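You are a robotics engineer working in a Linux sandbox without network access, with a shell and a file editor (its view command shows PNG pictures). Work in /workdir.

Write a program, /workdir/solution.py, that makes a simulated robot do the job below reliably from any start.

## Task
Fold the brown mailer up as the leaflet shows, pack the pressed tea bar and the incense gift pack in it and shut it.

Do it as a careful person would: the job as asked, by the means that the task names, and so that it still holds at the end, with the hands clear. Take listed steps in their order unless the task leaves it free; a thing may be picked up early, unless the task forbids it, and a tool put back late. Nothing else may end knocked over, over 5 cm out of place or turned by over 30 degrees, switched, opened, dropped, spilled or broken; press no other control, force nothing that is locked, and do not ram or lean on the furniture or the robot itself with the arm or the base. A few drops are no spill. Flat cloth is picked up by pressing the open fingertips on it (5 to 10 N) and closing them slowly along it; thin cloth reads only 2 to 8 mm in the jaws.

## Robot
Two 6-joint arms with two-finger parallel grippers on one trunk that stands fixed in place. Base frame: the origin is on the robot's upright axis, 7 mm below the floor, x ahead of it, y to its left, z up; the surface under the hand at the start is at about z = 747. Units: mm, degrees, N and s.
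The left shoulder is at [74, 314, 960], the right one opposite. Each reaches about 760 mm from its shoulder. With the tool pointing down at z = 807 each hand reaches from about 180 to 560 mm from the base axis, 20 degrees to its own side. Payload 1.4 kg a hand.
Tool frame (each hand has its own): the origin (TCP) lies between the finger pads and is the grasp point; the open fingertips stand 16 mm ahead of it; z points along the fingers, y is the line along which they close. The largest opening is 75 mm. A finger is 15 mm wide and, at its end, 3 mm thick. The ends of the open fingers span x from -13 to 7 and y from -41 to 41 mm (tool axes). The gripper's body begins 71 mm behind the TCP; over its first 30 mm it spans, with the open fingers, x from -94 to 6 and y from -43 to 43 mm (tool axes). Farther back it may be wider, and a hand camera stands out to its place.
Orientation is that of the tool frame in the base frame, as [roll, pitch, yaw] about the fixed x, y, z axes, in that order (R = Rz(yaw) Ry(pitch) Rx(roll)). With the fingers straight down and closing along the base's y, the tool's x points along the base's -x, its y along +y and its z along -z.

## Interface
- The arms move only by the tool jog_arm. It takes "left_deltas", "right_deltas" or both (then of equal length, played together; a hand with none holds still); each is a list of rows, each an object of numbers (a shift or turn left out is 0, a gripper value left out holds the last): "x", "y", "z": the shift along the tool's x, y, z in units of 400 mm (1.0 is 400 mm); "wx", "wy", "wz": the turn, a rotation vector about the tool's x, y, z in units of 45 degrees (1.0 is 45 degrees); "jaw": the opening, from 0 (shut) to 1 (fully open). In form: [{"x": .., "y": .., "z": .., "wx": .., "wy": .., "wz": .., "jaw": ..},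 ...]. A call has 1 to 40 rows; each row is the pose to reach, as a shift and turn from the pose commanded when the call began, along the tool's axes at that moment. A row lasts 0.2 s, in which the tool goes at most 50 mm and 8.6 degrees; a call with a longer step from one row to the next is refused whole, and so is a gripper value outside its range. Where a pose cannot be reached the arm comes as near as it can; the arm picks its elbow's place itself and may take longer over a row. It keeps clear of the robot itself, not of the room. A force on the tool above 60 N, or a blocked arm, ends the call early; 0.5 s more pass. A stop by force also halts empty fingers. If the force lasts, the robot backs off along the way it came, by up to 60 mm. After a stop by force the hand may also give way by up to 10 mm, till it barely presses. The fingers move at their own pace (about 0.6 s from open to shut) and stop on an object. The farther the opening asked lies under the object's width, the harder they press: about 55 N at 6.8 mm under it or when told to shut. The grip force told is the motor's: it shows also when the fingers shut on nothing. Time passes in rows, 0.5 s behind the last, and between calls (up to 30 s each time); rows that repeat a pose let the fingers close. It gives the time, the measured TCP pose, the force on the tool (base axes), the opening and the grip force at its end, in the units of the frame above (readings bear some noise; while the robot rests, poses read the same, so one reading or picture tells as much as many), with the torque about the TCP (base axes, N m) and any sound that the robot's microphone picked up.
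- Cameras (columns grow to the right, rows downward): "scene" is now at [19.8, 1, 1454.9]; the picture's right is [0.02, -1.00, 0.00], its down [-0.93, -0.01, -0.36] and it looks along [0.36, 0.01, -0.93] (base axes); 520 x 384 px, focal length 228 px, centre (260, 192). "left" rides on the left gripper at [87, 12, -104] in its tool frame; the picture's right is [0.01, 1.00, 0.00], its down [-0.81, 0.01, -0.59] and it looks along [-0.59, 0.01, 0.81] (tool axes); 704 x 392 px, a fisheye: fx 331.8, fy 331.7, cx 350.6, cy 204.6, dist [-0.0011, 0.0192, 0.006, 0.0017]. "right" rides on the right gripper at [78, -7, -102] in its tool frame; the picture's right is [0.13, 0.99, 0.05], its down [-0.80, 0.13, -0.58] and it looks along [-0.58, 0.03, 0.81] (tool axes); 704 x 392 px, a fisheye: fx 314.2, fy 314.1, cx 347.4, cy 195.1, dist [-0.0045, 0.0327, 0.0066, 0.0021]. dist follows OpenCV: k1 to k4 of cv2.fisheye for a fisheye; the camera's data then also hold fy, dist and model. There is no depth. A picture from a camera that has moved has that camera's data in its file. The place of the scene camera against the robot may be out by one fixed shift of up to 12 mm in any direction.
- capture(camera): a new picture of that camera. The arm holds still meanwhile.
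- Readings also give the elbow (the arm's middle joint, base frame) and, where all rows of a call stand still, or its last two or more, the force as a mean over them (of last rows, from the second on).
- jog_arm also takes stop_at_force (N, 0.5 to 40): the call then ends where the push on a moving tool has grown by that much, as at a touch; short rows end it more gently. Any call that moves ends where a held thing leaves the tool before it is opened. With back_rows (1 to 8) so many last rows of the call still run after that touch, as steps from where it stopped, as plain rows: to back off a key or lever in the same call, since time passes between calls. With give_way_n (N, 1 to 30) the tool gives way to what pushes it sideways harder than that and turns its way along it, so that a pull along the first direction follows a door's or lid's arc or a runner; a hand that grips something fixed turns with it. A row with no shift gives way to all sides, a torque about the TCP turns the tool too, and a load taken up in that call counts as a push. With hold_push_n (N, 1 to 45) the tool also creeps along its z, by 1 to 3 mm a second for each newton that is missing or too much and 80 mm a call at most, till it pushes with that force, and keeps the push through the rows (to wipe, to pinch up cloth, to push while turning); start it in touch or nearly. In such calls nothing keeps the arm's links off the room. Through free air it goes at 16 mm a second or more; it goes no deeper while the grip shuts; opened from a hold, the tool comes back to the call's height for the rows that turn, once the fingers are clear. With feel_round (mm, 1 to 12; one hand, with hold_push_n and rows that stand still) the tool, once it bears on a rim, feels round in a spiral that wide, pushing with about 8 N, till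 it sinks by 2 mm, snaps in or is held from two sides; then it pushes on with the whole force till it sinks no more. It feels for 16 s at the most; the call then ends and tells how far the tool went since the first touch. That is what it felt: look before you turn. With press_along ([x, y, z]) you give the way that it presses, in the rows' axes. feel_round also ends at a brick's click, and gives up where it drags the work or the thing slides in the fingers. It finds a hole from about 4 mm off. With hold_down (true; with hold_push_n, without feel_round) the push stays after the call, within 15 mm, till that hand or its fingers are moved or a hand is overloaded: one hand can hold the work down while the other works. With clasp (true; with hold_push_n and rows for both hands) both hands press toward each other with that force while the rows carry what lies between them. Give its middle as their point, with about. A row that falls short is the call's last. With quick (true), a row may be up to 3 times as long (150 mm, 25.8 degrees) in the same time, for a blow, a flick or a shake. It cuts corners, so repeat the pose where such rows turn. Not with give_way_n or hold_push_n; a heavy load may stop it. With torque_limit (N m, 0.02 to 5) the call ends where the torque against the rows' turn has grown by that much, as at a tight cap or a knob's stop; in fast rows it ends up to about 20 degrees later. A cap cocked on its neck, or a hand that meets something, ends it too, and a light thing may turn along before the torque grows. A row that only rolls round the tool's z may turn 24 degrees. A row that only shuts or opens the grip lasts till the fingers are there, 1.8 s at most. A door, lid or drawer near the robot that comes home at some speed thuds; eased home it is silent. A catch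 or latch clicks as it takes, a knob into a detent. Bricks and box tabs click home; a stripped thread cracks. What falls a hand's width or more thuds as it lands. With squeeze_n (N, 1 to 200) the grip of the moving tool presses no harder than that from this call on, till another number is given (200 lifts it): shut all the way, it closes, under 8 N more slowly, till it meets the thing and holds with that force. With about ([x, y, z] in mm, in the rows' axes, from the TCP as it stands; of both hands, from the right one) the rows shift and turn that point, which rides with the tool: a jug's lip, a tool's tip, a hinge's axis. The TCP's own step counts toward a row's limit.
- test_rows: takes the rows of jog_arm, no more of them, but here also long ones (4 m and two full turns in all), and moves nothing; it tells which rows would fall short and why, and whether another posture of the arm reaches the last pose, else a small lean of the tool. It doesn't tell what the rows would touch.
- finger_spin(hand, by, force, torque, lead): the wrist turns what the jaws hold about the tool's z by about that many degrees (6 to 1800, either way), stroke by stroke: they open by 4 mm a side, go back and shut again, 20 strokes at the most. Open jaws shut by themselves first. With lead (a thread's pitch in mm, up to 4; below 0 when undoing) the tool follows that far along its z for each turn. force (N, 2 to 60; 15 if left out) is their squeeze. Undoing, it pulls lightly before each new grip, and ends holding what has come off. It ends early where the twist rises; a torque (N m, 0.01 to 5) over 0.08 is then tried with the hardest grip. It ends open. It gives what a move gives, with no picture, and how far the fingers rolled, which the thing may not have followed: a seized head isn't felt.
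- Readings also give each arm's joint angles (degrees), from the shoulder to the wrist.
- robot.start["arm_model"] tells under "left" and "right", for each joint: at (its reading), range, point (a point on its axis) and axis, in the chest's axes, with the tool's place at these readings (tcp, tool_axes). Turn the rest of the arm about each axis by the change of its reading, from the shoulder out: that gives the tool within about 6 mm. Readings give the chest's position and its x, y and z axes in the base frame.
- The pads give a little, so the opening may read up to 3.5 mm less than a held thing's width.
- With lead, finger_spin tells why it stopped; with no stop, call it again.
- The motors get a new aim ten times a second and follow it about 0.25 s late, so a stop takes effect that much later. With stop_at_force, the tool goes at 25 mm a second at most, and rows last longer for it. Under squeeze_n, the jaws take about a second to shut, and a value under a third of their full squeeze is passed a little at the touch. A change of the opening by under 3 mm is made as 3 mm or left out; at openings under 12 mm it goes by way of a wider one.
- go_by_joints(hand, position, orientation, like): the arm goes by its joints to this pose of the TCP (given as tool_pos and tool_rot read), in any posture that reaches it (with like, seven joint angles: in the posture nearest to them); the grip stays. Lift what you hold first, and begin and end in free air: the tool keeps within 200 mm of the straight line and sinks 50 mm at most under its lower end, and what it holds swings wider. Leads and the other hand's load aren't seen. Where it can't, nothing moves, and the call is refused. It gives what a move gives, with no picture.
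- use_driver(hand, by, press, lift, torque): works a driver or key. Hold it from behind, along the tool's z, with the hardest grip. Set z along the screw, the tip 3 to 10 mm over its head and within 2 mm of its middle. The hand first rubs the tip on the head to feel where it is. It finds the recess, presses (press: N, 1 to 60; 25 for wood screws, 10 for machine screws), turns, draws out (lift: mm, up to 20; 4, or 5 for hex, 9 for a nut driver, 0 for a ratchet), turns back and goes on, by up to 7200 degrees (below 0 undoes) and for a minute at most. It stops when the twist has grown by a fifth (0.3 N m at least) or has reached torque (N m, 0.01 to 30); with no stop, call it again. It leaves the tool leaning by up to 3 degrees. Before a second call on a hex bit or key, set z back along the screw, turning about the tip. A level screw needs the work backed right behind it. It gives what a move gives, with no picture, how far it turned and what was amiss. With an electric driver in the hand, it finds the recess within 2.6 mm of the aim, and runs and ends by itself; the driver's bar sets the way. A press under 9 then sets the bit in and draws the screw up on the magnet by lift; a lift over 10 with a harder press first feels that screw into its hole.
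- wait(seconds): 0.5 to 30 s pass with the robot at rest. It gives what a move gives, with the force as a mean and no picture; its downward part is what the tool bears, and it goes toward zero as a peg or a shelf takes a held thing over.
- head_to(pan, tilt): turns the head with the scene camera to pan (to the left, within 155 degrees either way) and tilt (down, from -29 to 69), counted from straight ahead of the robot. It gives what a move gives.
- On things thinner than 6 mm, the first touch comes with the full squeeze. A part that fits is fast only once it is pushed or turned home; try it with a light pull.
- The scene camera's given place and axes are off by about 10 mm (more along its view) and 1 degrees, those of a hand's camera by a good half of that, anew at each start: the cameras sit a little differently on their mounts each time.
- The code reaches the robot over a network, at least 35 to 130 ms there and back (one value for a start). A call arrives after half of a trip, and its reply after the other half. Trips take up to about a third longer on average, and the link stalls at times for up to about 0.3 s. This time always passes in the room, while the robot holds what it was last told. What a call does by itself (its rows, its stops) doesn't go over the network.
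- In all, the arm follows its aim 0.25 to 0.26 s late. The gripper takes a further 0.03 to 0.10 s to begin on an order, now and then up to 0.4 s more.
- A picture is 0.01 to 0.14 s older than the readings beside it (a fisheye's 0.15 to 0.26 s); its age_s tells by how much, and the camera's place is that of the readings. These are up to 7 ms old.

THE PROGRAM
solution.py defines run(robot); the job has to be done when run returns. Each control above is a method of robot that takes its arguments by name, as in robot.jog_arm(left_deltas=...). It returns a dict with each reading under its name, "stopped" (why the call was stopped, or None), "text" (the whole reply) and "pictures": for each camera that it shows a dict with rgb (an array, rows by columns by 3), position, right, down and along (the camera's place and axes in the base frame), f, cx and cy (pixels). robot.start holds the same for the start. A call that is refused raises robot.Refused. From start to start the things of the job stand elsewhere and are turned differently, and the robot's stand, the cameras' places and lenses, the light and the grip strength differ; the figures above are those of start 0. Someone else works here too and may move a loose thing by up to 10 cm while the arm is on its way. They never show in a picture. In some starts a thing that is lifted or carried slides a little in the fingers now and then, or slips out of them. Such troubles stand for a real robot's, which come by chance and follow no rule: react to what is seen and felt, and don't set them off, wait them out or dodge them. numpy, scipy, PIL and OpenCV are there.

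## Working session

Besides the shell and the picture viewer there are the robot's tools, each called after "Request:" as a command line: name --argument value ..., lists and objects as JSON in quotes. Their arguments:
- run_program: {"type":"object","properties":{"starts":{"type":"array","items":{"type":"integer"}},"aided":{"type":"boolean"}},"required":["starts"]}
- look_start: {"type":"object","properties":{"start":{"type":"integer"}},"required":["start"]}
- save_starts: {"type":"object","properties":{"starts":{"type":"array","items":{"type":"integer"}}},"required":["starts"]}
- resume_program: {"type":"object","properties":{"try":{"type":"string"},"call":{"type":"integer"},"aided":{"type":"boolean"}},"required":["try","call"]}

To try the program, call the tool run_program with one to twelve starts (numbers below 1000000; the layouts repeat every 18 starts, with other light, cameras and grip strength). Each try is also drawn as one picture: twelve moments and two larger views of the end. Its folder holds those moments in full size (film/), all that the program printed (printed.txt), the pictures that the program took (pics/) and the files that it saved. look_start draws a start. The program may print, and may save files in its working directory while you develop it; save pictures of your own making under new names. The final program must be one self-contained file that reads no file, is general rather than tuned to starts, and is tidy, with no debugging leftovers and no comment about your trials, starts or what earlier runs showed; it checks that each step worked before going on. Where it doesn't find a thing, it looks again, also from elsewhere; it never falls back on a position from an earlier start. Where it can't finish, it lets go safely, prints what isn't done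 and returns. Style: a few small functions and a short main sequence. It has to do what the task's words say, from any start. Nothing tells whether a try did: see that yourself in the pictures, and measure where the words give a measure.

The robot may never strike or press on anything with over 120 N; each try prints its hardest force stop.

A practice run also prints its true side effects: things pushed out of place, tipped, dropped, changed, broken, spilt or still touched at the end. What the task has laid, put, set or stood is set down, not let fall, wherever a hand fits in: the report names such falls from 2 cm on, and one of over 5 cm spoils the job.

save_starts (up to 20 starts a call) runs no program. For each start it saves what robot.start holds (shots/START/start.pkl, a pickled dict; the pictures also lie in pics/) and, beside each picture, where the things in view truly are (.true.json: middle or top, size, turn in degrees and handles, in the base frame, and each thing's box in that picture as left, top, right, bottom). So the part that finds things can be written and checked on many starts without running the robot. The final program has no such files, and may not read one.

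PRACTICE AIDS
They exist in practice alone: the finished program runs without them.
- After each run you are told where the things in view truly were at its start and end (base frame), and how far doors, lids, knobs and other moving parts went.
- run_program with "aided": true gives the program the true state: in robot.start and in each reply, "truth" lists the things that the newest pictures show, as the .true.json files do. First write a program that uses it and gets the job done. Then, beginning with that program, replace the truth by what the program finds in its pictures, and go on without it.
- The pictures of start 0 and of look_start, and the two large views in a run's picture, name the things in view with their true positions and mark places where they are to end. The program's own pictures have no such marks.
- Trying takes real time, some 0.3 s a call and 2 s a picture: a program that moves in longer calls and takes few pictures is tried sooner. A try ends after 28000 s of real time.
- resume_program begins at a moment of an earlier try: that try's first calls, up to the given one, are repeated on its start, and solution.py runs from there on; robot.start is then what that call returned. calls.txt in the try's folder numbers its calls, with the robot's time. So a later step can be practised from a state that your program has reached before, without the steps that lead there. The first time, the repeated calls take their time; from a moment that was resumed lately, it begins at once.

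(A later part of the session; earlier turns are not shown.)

```bash
cd /workdir && cat src/3_mailer.py src/5_cell.py
```

```text
# ---------------------------------------------------------------- the mailer

BOARD = 3.0
MIDDLE, RADIUS = vec(0, 42, 0), 242.0  # the circle round the flat blank


def mirrored(half):
    return half + [(-u, v) for u, v in half[::-1]]


def cutting_pattern():
    """For each panel: its parent, a point on its crease, the way it extends, and its outline."""
    ear = [(94.9, 57.5), (140, 57.5), (144, 61), (144, 96.5), (119, 110), (94.9, 111.5)]
    panels = {
        'base': (None, (0, 0), (0, 1), mirrored([(98.4, -54), (98.4, 54)])),
        'front': ('base', (0, -54), (0, -1),
                  mirrored([(4, -103.8), (8.7, -108), (10, -113), (94.9, -113), (94.9, -54)])),
        'back': ('base', (0, 54), (0, 1), mirrored([(94.9, 54), (94.9, 113)])),
        'lid': ('back', (0, 113), (0, 1), mirrored([(86.8, 113), (86.8, 217.6)])),
        'tuck': ('lid', (0, 217.6), (0, 1),
                 mirrored([(82.3, 217.6), (82.3, 252), (79.7, 261), (73, 268), (64, 271)])),
    }
    for side in (1, -1):
        for name, parent, u, outline in (
                ('front ear', 'front', 94.9, [(u, -v) for u, v in ear[::-1]]),
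                ('back ear', 'back', 94.9, ear),
                ('outer', 'base', 98.4, [(98.4, -55.5), (157.3, -55.5), (157.3, 55.5), (98.4, 55.5)]),
                ('top', ('outer', side), 157.3, [(157.3, -52), (164.2, -52), (164.2, 52), (157.3, 52)]),
                ('inner', ('top', side), 164.2,
                 [(164.2, -52), (221, -48.5), (221, -39), (224, -37), (224, -20), (221, -18), (221, 18),
                  (224, 20), (224, 37), (221, 39), (221, 48.5), (164.2, 52)]),
                ('wing', 'lid', 86.8,
                 [(86.8, 116), (100, 119.5), (112, 129), (124.5, 143), (137, 162), (137, 195), (86.8, 212)])):
            panels[name, side] = (parent, (side * u, 0), (side, 0),
                                  [(side * a, b) for a, b in outline[::side]])
    return panels


PANELS = cutting_pattern()
NAMES = list(PANELS)


def panel_map():
    """A picture of the flat blank, two pixels to the millimetre, that holds each panel's number."""
    picture = np.full((1200, 1200), 255, np.uint8)
    for number, (_, _, _, outline) in enumerate(PANELS.values()):
        cv2.fillPoly(picture, [np.round(2 * vec(*outline) + 600).astype(np.int32)], number)
    return picture


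def rim_samples(step=4.0):
    """Points along all rims and creases, with their directions and their panels' numbers."""
    found = []
    for number, (_, _, _, outline) in enumerate(PANELS.values()):
        corners = np.c_[outline, np.full(len(outline), BOARD / 2)]
        for a, b in zip(corners, np.roll(corners, -1, 0)):
            count = int(norm(b - a) / step)
            found += [(a + (b - a) * (k + 0.5) / count, unit(b - a), number) for k in range(count)]
    return [np.array(column) for column in zip(*found)]


def carries(crease, panel):
    return panel is not None and (panel == crease or carries(crease, PANELS[panel][0]))


PANEL_MAP = panel_map()
RIM, RIM_WAY, RIM_PANEL = rim_samples()
CARRIED = np.array([[carries(crease, panel) for crease in NAMES] for panel in NAMES])


class Mailer:
    """Where the mailer is and how far each crease is folded; the angle of 'base' is its yaw."""

    def __init__(self, origin, yaw):
        self.origin = vec(*origin)
        self.angle = dict.fromkeys(NAMES, 0.0) | {'base': yaw}

    def folded(self, angles=()):
        other = Mailer(self.origin, 0)
        other.angle = self.angle | dict(angles)
        return other

    @property
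    def axes(self):
        return rot(self.angle['base'] * Z)

    @property
    def near(self):
        """The one of its own axes that points toward the robot."""
        return rot(-90 * round(self.angle['base'] / 90) * Z) @ -X

    def placed(self, middle, yaw):
        """The same mailer with the middle of its blank elsewhere."""
        other = self.folded({'base': yaw})
        other.origin = vec(*middle[:2], self.origin[2]) - other.axes @ MIDDLE
        return other

    def at(self, u, v, z):
        return self.origin + self.axes @ vec(u, v, z)

    def frames(self):
        """For each panel the turn and shift that take points of the flat blank into the room."""
        frames = {'base': (self.axes, self.origin)}
        for name, (parent, crease, way, _) in list(PANELS.items())[1:]:
            turn, shift = frames[parent]
            pivot, fold = vec(*crease, BOARD / 2), rot(self.angle[name] * vec(way[1], -way[0], 0))
            frames[name] = turn @ fold, shift + turn @ (pivot - fold @ pivot)
        return frames

    def on(self, panel, u, v, z=BOARD / 2):
        """Where a point of the flat blank is now, in the mailer's axes."""
        turn, shift = self.frames()[panel]
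        return self.axes.T @ (shift + turn @ vec(u, v, z) - self.origin)

    def hand(self, point, tool, gap=0.0, push=(0, 0, 0), finger=None):
        """A pose given in the mailer's axes. With finger, it places the tip that lies that way."""
        aside = 0 if finger is None else np.sign(dot(tool[:, 1], finger)) * gap / 2
        pose = Pose(self.at(*(point - aside * tool[:, 1])), self.axes @ tool, gap)
        return pose.pushing(self.axes @ vec(*push), self.at(*point))

    def depth(self, eye, rays):
        """How far along each ray the card is met first (infinite for none)."""
        nearest = np.full(rays.shape[:-1], np.inf)
        for number, (turn, shift) in enumerate(self.frames().values()):
            start, way = (eye - shift) @ turn, rays @ turn
            for face in (0, BOARD):
                far = (face - start[2]) / (way[..., 2] + 1e-9)
                cell = (2 * (start[:2] + far[..., None] * way[..., :2]) + 600.5).clip(0, 1199).astype(int)
                met = (PANEL_MAP[cell[..., 1], cell[..., 0]] == number) & (far > 0)
                nearest = np.where(met, np.minimum(nearest, far), nearest)
        return nearest

    def outline(self):
        turns, shifts = (np.array(column)[RIM_PANEL] for column in zip(*self.frames().values()))
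        return shifts + np.einsum('nij,nj->ni', turns, RIM)

    def rims(self):
        """The rim points in the room: places, directions, panel normals, and motion per unknown."""
        turns, shifts = map(np.array, zip(*self.frames().values()))
        creases = np.array([(*panel[1], BOARD / 2) for panel in PANELS.values()])
        spindles = np.array([Z] + [(way[1], -way[0], 0) for _, _, way, _ in list(PANELS.values())[1:]])
        pivots = shifts + np.einsum('nij,nj->ni', turns, creases)
        spindles = np.radians(np.einsum('nij,nj->ni', turns, spindles))
        turns, points = turns[RIM_PANEL], self.outline()
        by_angle = np.cross(spindles, points[:, None] - pivots) * CARRIED[RIM_PANEL][..., None]
        motion = np.concatenate([np.tile(np.eye(3), (len(points), 1, 1)), by_angle], 1)
        return points, np.einsum('nij,nj->ni', turns, RIM_WAY), turns[:, :, 2], motion


# ---------------------------------------------------------------- seeing and calibrating

CLEAR = 960.0  # a height at which the hands pass over the table
HEAD_TILT = 62


class Cell(Rig):
    """The robot with what it knows of the table and the mailer."""

    def __init__(self, robot):
        super().__init__(robot)
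        self.box, self.head, self.table = Mailer((400, 0, 740), 0), None, None
        self.surveys, self.untouched = [], False
        self.turning_place = self.work_place = None

    def arm_on(self, side):
        """The arm on the mailer's right (1) or left (-1), with its lid away from the robot."""
        return self.right if side > 0 else self.left

    def other(self, arm):
        return self.left if arm is self.right else self.right

    def view(self, arm=None):
        """A new picture from a hand, or from the head."""
        name = arm.name if arm else 'scene'
        view = View(self.robot.capture(camera=name)['pictures'][name])
        if arm is None:
            view.eye, view.axes = self.head or (view.eye, view.axes)
            view.pivot, view.doubt = vec(380, 0, 740), vec(0.7, 0.7, 0.7, 0.3, 0.3, 0.1)
            view.hide(block((0, 172), (-420, 420), (830, 892)))
        elif arm.mount:
            self.place_view(view, arm, arm.pose)
        else:
            return view
        if self.table:
            view.on_table = cv2.fillPoly(0 * view.on_table, [view.project(self.table.outline).astype(np.int32)], 1)
        for other in self.arms:
            parts = hand_parts(other.pose) + arm_parts(other, other.pose)
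            for part in parts[:3] if other is arm else parts:
                view.hide(part)
        return view

    @staticmethod
    def place_view(view, arm, pose):
        view.eye, view.axes = pose.p + pose.R @ arm.mount[0], pose.R @ arm.mount[1]
        view.pivot, view.doubt = pose.p, vec(1.5, 1.5, 1.0, 0.3, 0.3, 0.3)

    def rest_pose(self, arm):
        return Pose(vec(250, 400 * arm.side, CLEAR), DOWN)

    def park(self, *arms):
        """Take hands straight up and then out to their sides."""
        arms = arms or self.arms
        self.move({arm: arm.aim.but(Z * max(CLEAR - 60 - arm.aim.p[2], 0)) for arm in arms})
        self.swing({arm: self.rest_pose(arm) for arm in arms}, rest=1)

    @contextmanager
    def mishaps(self):
        """Where something goes wrong within, give the move up and back off."""
        try:
            yield
        except (Trouble, self.robot.Refused) as mishap:
            say('MISHAP', mishap)  #DEV
            print('Backing off:', mishap)
            self.back_off()

    def back_off(self):
        """Let go and draw both hands back along their fingers."""
        for arm in self.arms:
            try:
                pose = arm.aim.but(push=np.zeros(6), gap=min(arm.read.gap + 8, 75))
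                away = 70 * (pose.p[2] < CLEAR - 40) * unit(Z - 2 * pose.R[:, 2])
                self.move({arm: [pose.but(Z), pose.but(away + Z)]}, speed=12, squeeze_n=200)
            except (Trouble, self.robot.Refused):
                self.anchor(arm)

    def aside(self, arm, pose):
        """Much the same pose out at the arm's own side of the mailer, where it can turn freely."""
        _, y, z = pose.p - self.box.origin
        if arm.side * y > 160:
            return pose
        q = arm.nearest(pose.but(vec(0, 200 * arm.side - y, max(80 - z, 0))))
        return arm.true_pose(q.clip(LIMITS[0] + 5, LIMITS[1] - 5), 0).but(gap=pose.gap)

    def withdraw(self, arms):
        poses = {arm: self.aside(arm, arm.aim) for arm in arms}
        if any(pose is not arm.aim for arm, pose in poses.items()):
            self.move(poses)

    def approach(self, goals):
        """Bring hands in from their sides, and make sure that the mailer still lies as last seen."""
        self.withdraw(goals)
        self.swing({arm: self.aside(arm, goal) for arm, goal in goals.items()})
        if any(goal is not arm.aim for arm, goal in goals.items()):
            self.move(goals)
        check, self.untouched = self.untouched, False
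        if check and missing(self.view(), self.box) > 2500:
            raise Trouble('the mailer has moved')

    def glance(self, arm, folds):
        """Follow a small shift of the mailer, from where the hands are."""
        box = self.box.folded(folds)
        count, _ = fit(box, [self.view(), self.view(arm)], doubts(8, 2, others=3))
        say('  glance', count, box.origin - self.box.origin, box.angle['base'], box.angle['front'], box.angle['back'])  #DEV
        if count > 120:
            self.box = box

    def lookout(self, arm, ahead, aside, up):
        """A pose from which a hand sees the mailer from its own side."""
        x, y, z = self.box.at(0, 20, up) + aside * arm.side * Y
        far_out = max(abs(y) - 360, 0)
        return Pose(vec(np.clip(x, 330, 440) + ahead - far_out / 2, y, z),
                    rot(-15 * arm.side * X) @ axes(-Z, vec(-far_out, 400 * arm.side, 0)))

    def look(self, expected=()):
        """See where the mailer lies and how it is folded, from other places where that fails."""
        self.withdraw(self.arms)
        for ahead, aside, up, turns in ((10, 280, 150, 40), (-50, 310, 210, 180), (40, 340, 180, 180)):
            self.swing({arm: self.lookout(arm, ahead, aside, up) for arm in self.arms}, rest=2)
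            views = [self.view(), *map(self.view, self.arms)]
            seen = estimate(views, self.box, dict(expected), range(-turns, turns + 1, 4))
            if seen:
                self.box, self.untouched = seen, True
                return
        raise Trouble('the mailer cannot be made out')

    def find_blank(self):
        """Find the flat blank with the head, turning it where that fails. Gives how far it has moved."""
        for pan in (None, -25, 25):
            if pan:
                self.note(self.robot.head_to(pan=pan, tilt=HEAD_TILT))
                self.head = None
            view, before = self.view(), self.box.outline()
            score, found = search_place(view, self.box, range(-180, 180, 4))
            if score > 0.42:
                fit(found, [view], doubts(20, 5, height=0 if self.head else 15))
                self.box, self.untouched = found, True
                return norm(view.project(before) - view.project(found.outline())).max() * 800 / view.lens['f']
        raise Trouble('the flat blank is not in sight')

    def survey(self, looks):
        """Look at the flat blank from several poses, and learn the arms' and cameras' errors."""
        shots, middle = [], self.box.at(0, 30, 0)
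        for arm in self.arms:
            for ahead, aside, up, fingers, camera in looks:
                flip = vec(1, arm.side, 1)
                place = vec(np.clip(middle[0] + ahead, 290, 460), middle[1] + aside * arm.side, middle[2] + up)
                pose = Pose(place, axes(flip * fingers, flip * camera))
                while arm.margin(pose) < 5 and pose.p[1] * arm.side < 250:
                    pose = pose.but(15 * arm.side * Y)
                if arm.margin(pose) >= 5:
                    self.swing({arm: pose}, rest=2)
                    shots.append((arm, self.view(arm), arm.read, arm.way, arm.pose))
            self.park(arm)
        if self.find_blank() > 12:
            return self.survey(looks)
        for arm in self.arms:
            if not arm.mount:
                self.learn_mount(arm, [shot for shot in shots if shot[0] is arm])
        sightings = []
        for arm, view, read, way, pose in shots:
            self.place_view(view, arm, pose)
            for part in hand_parts(pose)[:3]:
                view.hide(part)
            view.pivot, view.doubt = view.eye, vec(12, 12, 10, 3, 3, 3)
            if fit(self.box, [view], doubts(), (60, 45, 30, 20, 12, 8, 5, 3, 3))[0] > 70:
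                tool = view.axes @ arm.mount[1].T
                tip = view.eye - tool @ arm.mount[0] - self.box.origin
                sightings.append((arm, arm.solve(read), way, Pose(tip @ self.box.axes, self.box.axes.T @ tool)))
        self.surveys.append((np.r_[self.box.origin[:2], self.box.angle['base']], sightings))
        self.calibrate()

    @staticmethod
    def learn_mount(arm, shots):
        _, first, read, _, _ = shots[0]
        view = View(first.lens | {'rgb': np.mean([shot[1].rgb for shot in shots], 0)})
        view.eye, view.axes = (view.eye - read.p) @ read.R, read.R.T @ view.axes
        arm.mount = find_mount(view, read.gap)

    def calibrate(self):
        """Fit the arms' errors, the table's height and the blank's places to all sightings."""
        count = len(ARM_DOUBT)

        def misses(unknowns):
            errors = dict(zip(self.arms, unknowns[:2 * count].reshape(2, -1) * ARM_DOUBT))
            result = [unknowns[:2 * count]]
            for (x, y, yaw), (_, sightings) in zip(unknowns[2 * count + 1:].reshape(-1, 3), self.surveys):
                blank = Mailer((x, y, unknowns[2 * count]), yaw)
                for arm, q, way, seen in sightings:
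                    pose, seen = arm.true_pose(q, way, errors=errors[arm]), blank.hand(seen.p, seen.R)
                    result += [(pose.p - seen.p + 25 * (pose.R - seen.R)[:, 2]) / vec(1.6, 1.6, 0.8),
                               turn_of(pose.R @ seen.R.T) / 0.35]
            return np.concatenate(result)
        start = np.concatenate([np.zeros(2 * count), self.box.origin[2:]] + [place for place, _ in self.surveys])
        unknowns = least_squares(misses, start, loss='soft_l1', f_scale=2.5, x_scale='jac', max_nfev=12).x
        self.misses = misses(unknowns)  #DEV
        for arm, errors in zip(self.arms, unknowns[:2 * count].reshape(2, -1) * ARM_DOUBT):
            arm.errors = errors
            arm.aim = arm.pose.but(gap=arm.aim.gap)
        self.box = Mailer((*unknowns[-3:-1], unknowns[2 * count]), unknowns[-1])
        self.head = None
        view = self.view()
        view.pivot, view.doubt = view.eye, vec(10, 10, 14, 1, 1, 1)
        fit(self.box, [view], doubts(), (45, 30, 20, 12, 6, 4, 3))
        self.head = view.eye, view.axes


# Where the hands look at the blank from: ahead, to their own side, up; fingers and camera.
FIRST_LOOKS = (
    (-30, 130, 150, (0.1, -0.3, -1), (-1, 0, 0)),
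    (0, 60, 110, (0.3, 0.2, -1), (-0.3, 1, 0)),
    (40, 30, 110, (-0.3, -0.1, -1), (-1, -1, 0)),
)
MORE_LOOKS = (
    (-40, 150, 80, (0, -1, -1), (-1, 0, 0)),
    (70, 60, 90, (0.2, -0.3, -1), (0, 1, 0)),
    (-110, -20, 80, (-0.5, -0.3, -1), (0, 1, 0)),
    (-20, -60, 80, (0, 0, -1), (-1, 0, 0)),
    (-60, 120, 80, (0.2, 0.4, -1), (-1, -1.5, 0)),
)
```

```bash
cd /workdir && cat src/6_moves.py
```

```text
# ---------------------------------------------------------------- handling card

AWAY = -90  # the mailer's yaw with its lid away from the robot
NIP = 14.0  # the light squeeze that lifts a flap by its edge
SETTLE = 15.0  # seconds in which a crease that is held takes its set


class Hinge:
    """A crease that lies on the table, and hand poses in the plane in which its flap swings."""

    def __init__(self, box, panel, along=0.0, camera=None, forward=0.0):
        _, crease, way, outline = PANELS[panel]
        self.box, self.way = box, vec(*way, 0)
        self.spindle = np.cross(self.way, Z)
        self.point = vec(*crease, BOARD / 2) + along * abs(self.spindle)
        self.length = ((vec(*outline) - crease) @ way).max()
        camera = self.spindle * np.sign(self.spindle @ box.near) if camera is None else camera
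        self.upright = rot(forward * np.cross(Z, camera)) @ axes(-Z, camera)

    def turn(self, angle):
        return rot(angle * self.spindle)

    def tip(self, out, up, lean, gap=0.0, inward=0.0):
        """The outer fingertip so far out from the crease, with the hand leaning outward."""
        return self.box.hand(self.point + out * self.way + up * Z, self.turn(-lean) @ self.upright,
                             gap, -inward * self.way, self.way)

    def behind(self, angle, radius, force=0.0, lean=48.0):
        """Shut fingertips pushing on the flap's outer face."""
        turn = self.turn(angle)
        return self.box.hand(self.point + turn @ (radius * self.way - BOARD * Z),
                             self.turn(-lean) @ self.upright, push=force * turn @ Z)

    def spanning(self, tilt=0.0, gap=75.0, back=5.0, up=0.0, press=0.0, edge=(0, 0)):
        """One fingertip pressing behind the crease, the other pushing the edge in and up."""
        point = self.point - back * self.way + (BOARD / 2 + up) * Z
        pose = self.box.hand(point, self.turn(tilt - 3.5) @ self.upright, gap, -press * Z, -self.way)
        turn = self.box.axes @ self.turn(tilt)
        return pose.pushing(turn @ (edge[1] * Z - edge[0] * self.way), self.box.at(*point) + gap * turn @ self.way)


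def pry(cell, arm, hinge, tilt=30, strokes=1):
    """Bend a flat flap up a little: span it, nip it lightly by its edge and tilt the hand."""
    span, wide = hinge.spanning, hinge.length
    cell.approach({arm: span(back=67 - wide, up=75)})
    cell.move({arm: [span(back=67 - wide, up=up) for up in (15, -1)]}, speed=10)
    for _ in range(strokes):
        cell.move({arm: [span(back=67 - wide, press=26, edge=(0, -4)),
                         span(gap=wide + 7, back=6, press=28, edge=(4, -4))]}, speed=2)
        cell.grip(arm, 0, NIP)
        for stage in ((7, 32, (5, 1)), (15, 32, (5, 2)), (tilt, 32, (0, 3))), ((tilt / 2, 28, (0, 0)),):
            if arm.read.gap > wide - 12:
                cell.move({arm: [span(angle, wide + 6, press=press, edge=edge).but(gap=0)
                                 for angle, press, edge in stage]}, turn=4, rest=15)
        cell.grip(arm, arm.read.gap + 5)
        cell.move({arm: [arm.aim.but(push=np.zeros(6)), span(back=67 - wide, up=5)]}, speed=6)
    cell.move({arm: span(back=67 - wide, up=75)})


def leaning(box, way, lean, forward=0.0):
    """Tool axes with the camera toward the robot and the hand leaning one way and forward."""
    return rot(lean * np.cross(Z, way)) @ rot(forward * np.cross(Z, box.near)) @ axes(-Z, box.near)


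def hold(cell, arm, point, tool, force=22.0):
    """Press the card to the table with shut fingertips."""
    box = cell.box
    cell.approach({arm: box.hand(point + 80 * Z, tool)})
    cell.move({arm: [box.hand(point + 12 * Z, tool), box.hand(point - Z, tool)]}, speed=12)
    cell.move({arm: box.hand(point, tool, push=-force * Z)})


def let_go(cell, *arms):
    """Stop pressing, lift the hands a little and draw them back, but not toward the robot."""
    def path(pose):
        back = np.maximum(10 * Z - 100 * pose.R[:, 2], (0, -100, 0))
        return [pose, pose.but(15 * Z), pose.but(back)]
    cell.move({arm: path(arm.aim.but(push=np.zeros(6))) for arm in arms}, speed=15)


def carry(cell, yaw):
    """Slide the mailer by its front wall to its place for work at this yaw, with new grasps as needed."""
    def grasp(box, along, side, gap=0, up=2):
        slant = 0.42 * gap * cosd(box.angle['front'])
        return box.hand(vec(along, -55 - slant, 18 + up), axes(-Z, side * X), gap)

    def reach(arm, along, side):
        for count, box in enumerate(stages):
            over_lid = box.angle['back'] > 20 and unit(arm.shoulder - box.origin) @ box.axes[:, 1] > -0.2
            if over_lid or room(cell, arm, grasp(box, along, side, 60)) < 4:
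                return count - abs(along) / 100
        return len(stages) - abs(along) / 100

    middle, near = (cell.work_place, 20) if yaw == AWAY else (cell.turning_place, 32)
    for _ in range(7):
        box = cell.box
        if abs(wrap(yaw - box.angle['base'])) < 7 and norm(box.placed(middle, yaw).origin - box.origin) < near:
            return
        stages = way_to(box, cell.turning_place, middle, yaw)
        arm, *where = max(itertools.product(cell.arms, (-70, -25, 25, 70), (1, -1)), key=lambda o: reach(*o))
        stages = stages[:math.ceil(reach(arm, *where))]
        say('carry', arm.name, where, len(stages))  #DEV
        if len(stages) < 2:
            break
        with cell.mishaps():
            cell.park(cell.other(arm))
            cell.approach({arm: grasp(box, *where, 70, 65)})
            cell.move({arm: [grasp(box, *where, 70, 0), grasp(box, *where, 0, 0)]}, speed=8, rest=3)
            if arm.read.gap > 1:
                cell.move({arm: [grasp(stage, *where) for stage in stages]}, speed=12, turn=4)
                box = cell.box = stages[-1]
            cell.move({arm: [grasp(box, *where, *end) for end in ((0, 0), (60, 0), (60, 65))]}, speed=10)
        cell.look()
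    raise Trouble('the mailer cannot be brought to the work place')


def way_to(box, turning_place, middle, yaw):
    """The mailer at stages of its way; it makes any large turn at the turning place."""
    start, turn = box.at(*MIDDLE)[:2], wrap(yaw - box.angle['base'])
    corners = [(*start, yaw - turn), (*middle, yaw)]
    if abs(turn) > 20:
        corners[1:1] = (*turning_place, yaw - turn), (*turning_place, yaw)
    stages = [box]
    for a, b in zip(vec(*corners), corners[1:]):
        count = 2 + int(abs((b - a) / (40, 40, 8)).max())
        stages += [box.placed(stage, stage[2]) for stage in np.linspace(a, b, count)[1:]]
    return stages


def room(cell, arm, *poses):
    """How much the poses leave to the joints' limits, the table and the robot's cross beam."""
    orders = [arm.nominal(arm.motors(arm.links(pose), 0, pose.push)) for pose in poses]
    real, told = (np.vstack([part for pose in each for part in hand_parts(pose)[2:]]) for each in (poses, orders))
    return min(arm.margin(*poses), real[:, 2].min() - cell.box.origin[2] - 8,
               np.maximum(told[:, 0] - 180, abs(told[:, 1]) - 450).min())


def front_options(cell, box):
    """The ways to work on the flat front wall, each with the room that it leaves."""
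    for arm, along, side in itertools.product(cell.arms, (-30, 30, -75, 75), (1, -1)):
        hinge = Hinge(box, 'front', along, side * X)
        yield room(cell, arm, hinge.spanning(back=8, press=26, edge=(0, -4)), hinge.spanning(28)), arm, hinge


def shove(cell):
    """Push the flat blank by the edge of a side flap, so that its front wall comes within reach."""
    box = cell.box

    def pushing(point, way, distance, up=0.0, force=0.0):
        return box.hand(point + distance * way + up * Z, axes(-Z, camera), push=force * (0.5 * way - Z))

    def worth(point, way, distance):
        lever = np.cross(Z, point - 30 * Y) / 130
        shift = np.linalg.solve(np.eye(3) + np.outer(lever, lever), distance * way)
        after = box.placed(box.at(*MIDDLE + shift), box.angle['base'] + math.degrees(lever @ shift / 130))
        free = sample(cell.table.to_leaflet, (after.outline()[:, :2] - GROUND[0, 0]) / CELL)
        return min(max(each[0] for each in front_options(cell, after)), 18) - np.mean(free < 6) * 300 - distance / 30
    edges = [edge for side in (1, -1) for end in (1, -1) for edge in
             ((vec(190 * side, 51 * end, 0), -end * Y), (vec(224 * side, 30 * end, 0), -side * X))]
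    point, way, distance = max([(*edge, distance) for edge in edges for distance in (35, 65, 95)
                                if 245 < box.at(*edge[0] - 15 * edge[1])[0] < 500], key=lambda o: worth(*o))
    arm = cell.left if box.at(*point)[1] > 0 else cell.right
    camera = box.axes.T @ vec(-0.3, arm.side, 0)
    say('shove', arm.name, point, way, distance, worth(point, way, distance))  #DEV
    cell.park(cell.other(arm))
    cell.approach({arm: pushing(point, way, -18, 60)})
    cell.move({arm: [pushing(point, way, *stage) for stage in
                     ((-18, 0), (-15, 0, 5), (distance - 5, 0, 5), (distance - 8, 2), (distance - 8, 80))]}, speed=8)


def raise_front(cell):
    """Pry the front wall up, and push it upright while the other hand holds the base."""
    box = cell.box
    options = list(front_options(cell, box))
    _, arm, hinge = max(options, key=lambda option: min(option[0], 20))
    say('pry', arm.name, hinge.point, hinge.upright[:, 0], _)  #DEV
    cell.park(cell.other(arm))
    if box.angle['front'] < 22:
        pry(cell, arm, hinge, 30 + np.clip(arm.margin(hinge.spanning(32)), -6, 4), 2)

    def holding(arm, hinge):
        if box.near[1] < -0.5:
            return vec(45 * arm.side, 20, BOARD), leaning(box, arm.side * X, 45)
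        point = vec(0.8 * hinge.point[0], 35, BOARD)
        tools = [rot(-lean * X) @ axes(-Z, side * X) for lean in (40, 34, 28) for side in (1, -1)]
        return point, max(tools, key=lambda tool: min(room(cell, cell.other(arm), box.hand(point, tool, push=-26 * Z)), 8))

    def worth(arm, hinge, lean):
        poses = hinge.tip(66, 0, lean / 2, 75), hinge.tip(56, 0, lean, 70), hinge.tip(-20, 40, lean, 35)
        holder = box.hand(*holding(arm, hinge), push=-26 * Z)
        apart = arm.side * (poses[2].p - holder.p + 100 * holder.R[:, 2])[1]
        return min(room(cell, arm, *poses), room(cell, cell.other(arm), holder), 8) + min(apart, 140) / 6 + lean / 8
    arm, hinge, lean = max([(*option[1:], lean) for option in options for lean in (0, 8)], key=lambda o: worth(*o))
    say('push', arm.name, hinge.point, hinge.upright[:, 0], lean)  #DEV
    low = 4 - lean / 3
    cell.park(cell.other(arm))
    cell.approach({arm: hinge.tip(66, 75, lean / 2, 75)})
    hold(cell, cell.other(arm), *holding(arm, hinge), 26)
    cell.move({arm: hinge.tip(66, low, lean / 2, 75)}, speed=10)
    cell.move({arm: [hinge.tip(out, up, lean, gap, force) for out, up, gap, force in
                     ((52, low, 66, 4), (44, 14, 45, 4.5), (28, 24, 35, 4), (3, 33, 35, 4.5), (-10, 36, 35, 5.5))]}, speed=5)
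    cell.wait(SETTLE)
    cell.move({arm: [hinge.tip(45, up, lean / 2, 60) for up in (35, 90)]}, speed=10)
    let_go(cell, cell.other(arm))


def sideways_arm(cell, way):
    """The arm on the side to which one of the mailer's directions points."""
    return cell.left if cell.box.axes[1] @ way > 0 else cell.right


def overfold_front(cell):
    """Fold the front wall far past upright, so that it springs back to standing."""
    hinge = Hinge(cell.box, 'front', 25 * cell.box.near[0])
    arm = sideways_arm(cell, hinge.way)
    hold(cell, cell.other(arm), vec(hinge.point[0], 30, BOARD), leaning(cell.box, Y, 50))
    cell.approach({arm: hinge.tip(75, 70, 55)})
    cell.move({arm: [hinge.tip(70, 28, 55), hinge.behind(50, 42, 0, 55)]}, speed=12)
    cell.follow([{arm: hinge.behind(angle, 46, angle / 22, 55)} for angle in (90, 115, 138)], speed=8)
    cell.wait(SETTLE)
    cell.move({arm: [hinge.behind(110, 46, 3, 55), hinge.behind(80, 46, 0, 55), hinge.tip(90, 80, 55)]}, speed=10)
    let_go(cell, cell.other(arm))


def raise_back(cell):
    """Lift the lid by its tuck flap and push the back wall up after it."""
    box = cell.box
    hinge = Hinge(box, 'back', 25 * box.near[0])
    arm = sideways_arm(cell, hinge.way)
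    pry(cell, arm, Hinge(box, 'tuck', 25 * box.near[0]), 28)
    hold(cell, cell.other(arm), vec(hinge.point[0], -8, BOARD), leaning(box, -Y, 28))
    cell.approach({arm: hinge.tip(228, 70, 48)})
    cell.move({arm: [hinge.tip(224, 2, 48), hinge.tip(205, 2, 48)]}, speed=8)
    cell.move({arm: [hinge.behind(*stage) for stage in (
        (15, 202, 0, 52), (30, 195, 1, 70), (40, 150, 1, 72), (50, 110, 2, 72), (70, 52, 3, 66),
        (90, 46, 4, 66), (116, 46, 6, 66))]}, speed=12)
    cell.wait(SETTLE)
    cell.move({arm: [hinge.behind(90, 46, 3, 66), hinge.behind(50, 50, 0, 68)]}, speed=12)
    let_go(cell, cell.other(arm))


def overfold_back(cell):
    """Press the back wall far over, against a hand on the front wall."""
    front, back = (Hinge(cell.box, wall, 25 * cell.box.near[0]) for wall in ('front', 'back'))
    arm = sideways_arm(cell, back.way)
    cell.move({cell.other(arm): [front.tip(40, 85, 50), front.tip(40, 50, 60)]})

    def pressing(back_angle, radius, front_angle, force):
        return {arm: back.behind(back_angle, radius, force, 66),
                cell.other(arm): front.behind(front_angle, radius + 6, force, 64)}
    for stage in ((60, 44, 80, 0), (78, 40, 100, 2.5), (90, 37, 114, 4.5)):
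        cell.move(pressing(*stage), speed=6)
    cell.follow([pressing(*stage) for stage in ((105, 36, 125, 6), (120, 36, 133, 7), (136, 36, 138, 8))], speed=6)
    cell.wait(SETTLE)
    for stage in ((110, 35, 110, 4), (80, 34, 80, 0), (45, 47, 45, 0)):
        cell.move(pressing(*stage), speed=8)


def fold_ear(cell, name, side):
    box, arm, ear = cell.box, cell.arm_on(side), (name, side)
    end = 1 if name == 'back ear' else -1

    def behind(angle, height, radius=38, off=0):
        folded = box.folded({ear: angle})
        tool = leaning(box, side * X, 45, np.interp(angle, (0, 100), (14, 30) if end > 0 else (0, 12)))
        point, inner = (folded.on(ear, side * (95 + radius), end * (54 + height), z) for z in (0, 1))
        reach = abs((inner - point) @ tool) @ (6, 2.5, 0) + off
        return box.hand(point - reach * (inner - point), tool, push=(inner - point) * angle / 60 * (off == 0))
    rest = box.angle[ear]
    cell.approach({arm: behind(rest, 58, 85, 22)})
    cell.move({arm: behind(rest, 26, off=22)}, speed=12)
    for stage in ((30, 26), (60, 26), (90, 22), (115, 16), (135, 10)):
        cell.move({arm: behind(*stage)}, speed=8)
    cell.wait(SETTLE)
    cell.move({arm: [behind(110, 8), behind(80, 7, off=3), behind(90, 35, 45, 70)]}, speed=10)


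def level_tool(side):
    """Tool axes, from one side of the mailer, in which the fingers' long edges lie level."""
    return axes(vec(-side * sind(47), 0, -cosd(47)), Z)


def across(box, side, v, z, gap, press=0.0):
    pose = box.hand(vec(side * 78, v, z + 3), level_tool(side), gap)
    return pose.pushing(-press * Z, box.at(side * 95, v, z))


def press_ears(cell, side):
    """Hold the front and back walls upright, and the mailer down, with a finger across each ear."""
    box, arm = cell.box, cell.arm_on(side)

    def on_ears(share, up=0.0, press=0.0):
        folded = box.folded({wall: box.angle[wall] + share * (90 - box.angle[wall]) for wall in ('front', 'back')})
        front, back = (folded.on((ear, side), side * 133, v) for ear, v in (('front ear', -102.4), ('back ear', 102.4)))
        middle = (front[1] + back[1]) / 2 + 2 + press / 3
        return across(box, side, middle, max(front[2], back[2]) + up, back[1] - front[1] - 3, press)
    cell.approach({arm: on_ears(0, 40).but(box.axes @ X * side * 90)})
    cell.move({arm: [on_ears(0, 30), on_ears(0, 8)]}, speed=15)
    cell.move({arm: [on_ears(*stage) for stage in ((0, 0, 3), (0.35, 0, 8), (0.7, 0, 14))]}, speed=3)


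def press_home(cell, side):
    """Press on a rolled side wall: its tabs go into their slots, and the mailer is held."""
    box, arm = cell.box, cell.arm_on(side)
    cell.approach({arm: across(box, side, -18, 100, 40).but(box.axes @ X * side * 90)})
    cell.move({arm: [across(box, side, -18, z, 40) for z in (85, 72)]}, speed=15)
    cell.move({arm: [across(box, side, -18, 63, 40, press) for press in (3, 20)]}, speed=3)


def get_under(cell, side):
    """Tip the tray by its front wall, and put the other hand's fingertips under the side that rises."""
    box, arm, helper = cell.box, cell.arm_on(side), cell.arm_on(-side)
    hinge = Hinge(box, ('outer', side), -10, forward=15)

    def grasp(gap, up=0.0, tip=0.0):
        turn, pivot = rot(-side * tip * Y), vec(-98 * side, 0, 0)
        point = box.on('front', -35 * side, -84) + up * Z
        return box.hand(pivot + turn @ (point - pivot), turn @ rot(5 * X) @ axes(-Z, -side * X), gap)
    cell.approach({helper: grasp(50, 60), arm: hinge.tip(138, 50, 48)})
    cell.move({helper: [grasp(50), grasp(0)], arm: hinge.tip(136, 3, 48)}, speed=10, rest=3)
    cell.move({helper: grasp(0, 5, 5)}, turn=2)
    snap(cell, arm.name[0])  #DEV
    cell.move({arm: hinge.tip(108, 3, 48)}, speed=8)
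    cell.move({helper: [grasp(0), grasp(50), grasp(50, 70)]}, speed=10, turn=2)
    cell.move({helper: helper.aim.but(box.axes @ vec(-140 * side, 0, 30))})


def astride(box, side, inner, outer, push=(0, 0)):
    """One fingertip on either side of a side wall, each at its (u, z); the inner one pushes."""
    out, down = np.subtract(outer, inner) * (1, -1)
    return box.hand(vec(side * inner[0], -8, inner[1]), leaning(box, side * X, atan2d(down, out), 30),
                    math.hypot(out, down), (side * push[0], 0, push[1]), -side * X)


def raise_side(cell, side):
    """Push a side flap upright from behind and on over the ears.

    A push close above the wall's first crease bends that one before the second.
    """
    box, arm = cell.box, cell.arm_on(side)
    hinge = Hinge(box, ('outer', side), -10, forward=15)
    if box.angle['top', side] + box.angle['inner', side] > 50:
        cell.move({arm: [astride(box, side, (u - 48, z), (u, 42)) for u, z in ((230, 95), (160, 95), (114, 88))]}, speed=12)
    else:
        cell.move({arm: [hinge.behind(*stage) for stage in
                         ((15, 108, 0, 52), (35, 98, 1, 60), (55, 88, 1, 60), (80, 83, 2, 48))]}, speed=12)
        for stage in (((103, 83), (129, 60), (-3, -1)), ((94, 82), (120, 59), (-6, -4)), ((85, 76), (113, 51), (-5, -7))):
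            cell.move({arm: astride(box, side, *stage)}, speed=4)
    cell.move({arm: astride(box, side, (82, 62), (110, 40), (-2, -10))}, speed=4)
    cell.wait(SETTLE / 2)


def roll_side(cell, side):
    """Bend the inner wall down, and pinch the two walls together.

    The hand rocks outward as it pinches, which lifts the tabs over the floor.
    """
    box, arm = cell.box, cell.arm_on(side)

    def pinching(lean, z):
        return box.hand(vec(side * 93, -8, z), leaning(box, side * X, lean, 30))
    for stage in (((58, 62), (102, 38)), ((56, 46), (101, 32)),
                  ((62, 28), (101, 24)), ((72, 19), (101, 19)), ((76, 17), (101, 17))):
        cell.move({arm: astride(box, side, *stage)}, speed=6)
    for _ in range(3):
        cell.move({arm: pinching(12, 22)}, speed=2, turn=2, rest=3)
        cell.move({arm: pinching(0, 20)}, turn=3)
        if 6.5 < arm.read.gap < 10.5:
            return
    raise Trouble('the side wall is not rolled in')


def sink_tabs(cell, side):
    """Rock the pinch inward: the inner fingertip draws the inner wall down, and its tabs into their slots."""
    box, arm, squeeze = cell.box, cell.arm_on(side), 32.0
    low, high = vec(side * 90, -4, 25), vec(side * 100, -24, 60)
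    outward = squeeze * side * box.axes @ X

    def rocked(lean, slack=0.0):
        tool = leaning(box, side * X, -lean, 30)
        return box.hand(low, tool, abs((high - low) @ tool[:, 1]) + slack, finger=-side * X)
    for lean in (4, 10, 16, 22):
        pose = rocked(lean).pushing(outward - 12 * Z, box.at(*low)).pushing(-outward, box.at(*high))
        cell.move({arm: pose.but(gap=0)}, turn=1.5, squeeze_n=squeeze)
    snap(cell, 's')  #DEV
    cell.wait(5)
    cell.move({arm: rocked(18, 10).but(-4 * unit(outward))}, speed=2, squeeze_n=200)
    cell.move({arm: [astride(box, side, (u, z), (u + 42, z)) for u, z in ((75, 35), (75, 115), (160, 115))]}, speed=10)


def fold_wing(cell, side):
    """Push a wing round with one finger, and pinch it toward the lid, which the other finger backs."""
    box, arm, wing = cell.box, cell.arm_on(side), ('wing', side)

    def behind(angle, lid, height, radius=37, off=0):
        point, inner = (box.folded({wing: angle, 'lid': lid}).on(wing, side * (87 + radius), 113 + height, z - off)
                        for z in (0, 1))
        push = (inner - point) * (1, angle < 90, 1) * (1 + angle / 50) * (off == 0)
        point = point + vec(4 * side, 3 * (angle < 90), 0)
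        return box.hand(point, level_tool(side), max(57 - point[1], 20), push, finger=-Y)
    rest = box.angle[wing], box.angle['lid']
    cell.approach({arm: behind(*rest, 42, 75, 16)})
    cell.move({arm: behind(*rest, 42, off=16)}, speed=12)
    for stage in ((25, 12, 42), (50, 12, 44), (75, 8, 50), (100, 2, 58), (120, 0, 60), (134, 0, 60)):
        cell.move({arm: behind(*stage)}, speed=6)
    cell.wait(SETTLE)
    snap(cell, 's', arm.name[0])  #DEV
    cell.move({arm: [behind(110, 0, 60), behind(85, 0, 60, off=3), behind(85, 0, 60, off=70)]}, speed=10)


def hold_ledge(cell):
    """Hold the tray down by the top of its left wall, clear of the lid's way."""
    hold(cell, cell.left, vec(-95, -5, 62), leaning(cell.box, -X, 42), 20)


def fold_tuck(cell):
    """Take the tuck flap by its faces and bend it forward."""
    box, arm = cell.box, cell.right

    def holding(tuck, lid, gap=0, radius=18):
        point = box.folded({'tuck': tuck, 'lid': lid}).on('tuck', 20, 217.6 + radius)
        return box.hand(point, rot((tuck + lid) * X) @ rot(12 * Y) @ axes(-Z, X), gap)
    rest = box.angle['tuck'] + 15, box.angle['lid']
    hold_ledge(cell)
    cell.approach({arm: holding(70, 0, 70, 90)})
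    cell.move({arm: [holding(*rest, 70, 70), holding(*rest, 70)]}, speed=12)
    cell.grip(arm, 0)
    for stage in ((50, -5), (75, -10), (98, -14)):
        cell.move({arm: holding(*stage)}, turn=3)
    cell.wait(SETTLE)
    cell.move({arm: [holding(60, -3), holding(60, -3, 50, 20), holding(60, -3, 50, 80)]}, speed=12, turn=4)
    let_go(cell, cell.left)


def shut_lid(cell):
    """Bend the tuck flap under, take it and the lid between the fingers, swing them in, and press.

    The flap is bent no farther than it must be to pass the front wall: its spring keeps the lid shut.
    """
    box, arm, along = cell.box, cell.right, -15
    hinge = box.on('lid', along, 113)

    def fork(point, finger, lean, gap, inward, onward):
        radial, tool = unit(hinge - point), rot(lean * X) @ rot(22 * Y) @ axes(-Z, X)
        return {arm: box.hand(point - 2 * tool[:, 2], tool, gap,
                              inward * radial + onward * np.cross(radial, X), finger * Y)}

    def on_tuck(tuck, lid, lean, gap, inward=0.0, onward=0.0, radius=36, off=0.0):
        point = box.folded({'tuck': tuck, 'lid': lid}).on('tuck', along, 217.6 + radius, -off)
        return fork(point, -1, lean, gap, inward, onward)

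    def on_both(tuck, lid):
        lean = max(lid - 35, upright)
        return on_tuck(tuck, lid, lean, 37.5 / cosd(lid - lean), 4.3, 2.4)

    def on_lid(lid, lean, gap, onward):
        return fork(box.folded({'lid': lid}).on('lid', along, 183, 0), 1, lean, gap, 0, onward)
    tuck, lid = box.angle['tuck'], box.angle['lid']
    upright, swing = max(lid - 22, 0), []
    hold_ledge(cell)
    if lid < 66:
        above = on_tuck(tuck, lid, 10 + upright, 50, radius=38, off=30)
        cell.approach({arm: above[arm].but(box.axes @ vec(0, -50, 10))})
        for stage in (above, on_tuck(tuck, lid, 8 + upright, 50, radius=40)):
            cell.move(stage, speed=12)
        cell.move(on_tuck(75, upright + 12, upright + 4, 50, 2.5, 0.5, 35), speed=5)
        cell.move(on_tuck(95, upright + 15, upright, 50, 4.5, 0.6, 32), speed=5)
        swing = [on_both(108, angle) for angle in np.linspace(upright + 18, 50, 4)] + [on_both(113, 56), on_both(113, 67)]
    else:
        cell.approach({arm: on_lid(lid, 20, 50, 0)[arm].but(50 * Z)})
    cell.follow(swing + [on_lid(74, 20, 50, 3), on_lid(82, 0, 56, 3)], speed=5, turn=3)
    snap(cell, 's', 'r')  #DEV
    cell.move(on_lid(90, -5, 56, 13), speed=5, turn=3)
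    cell.wait(2 * SETTLE)
    let_go(cell, arm)
    let_go(cell, cell.left)
```

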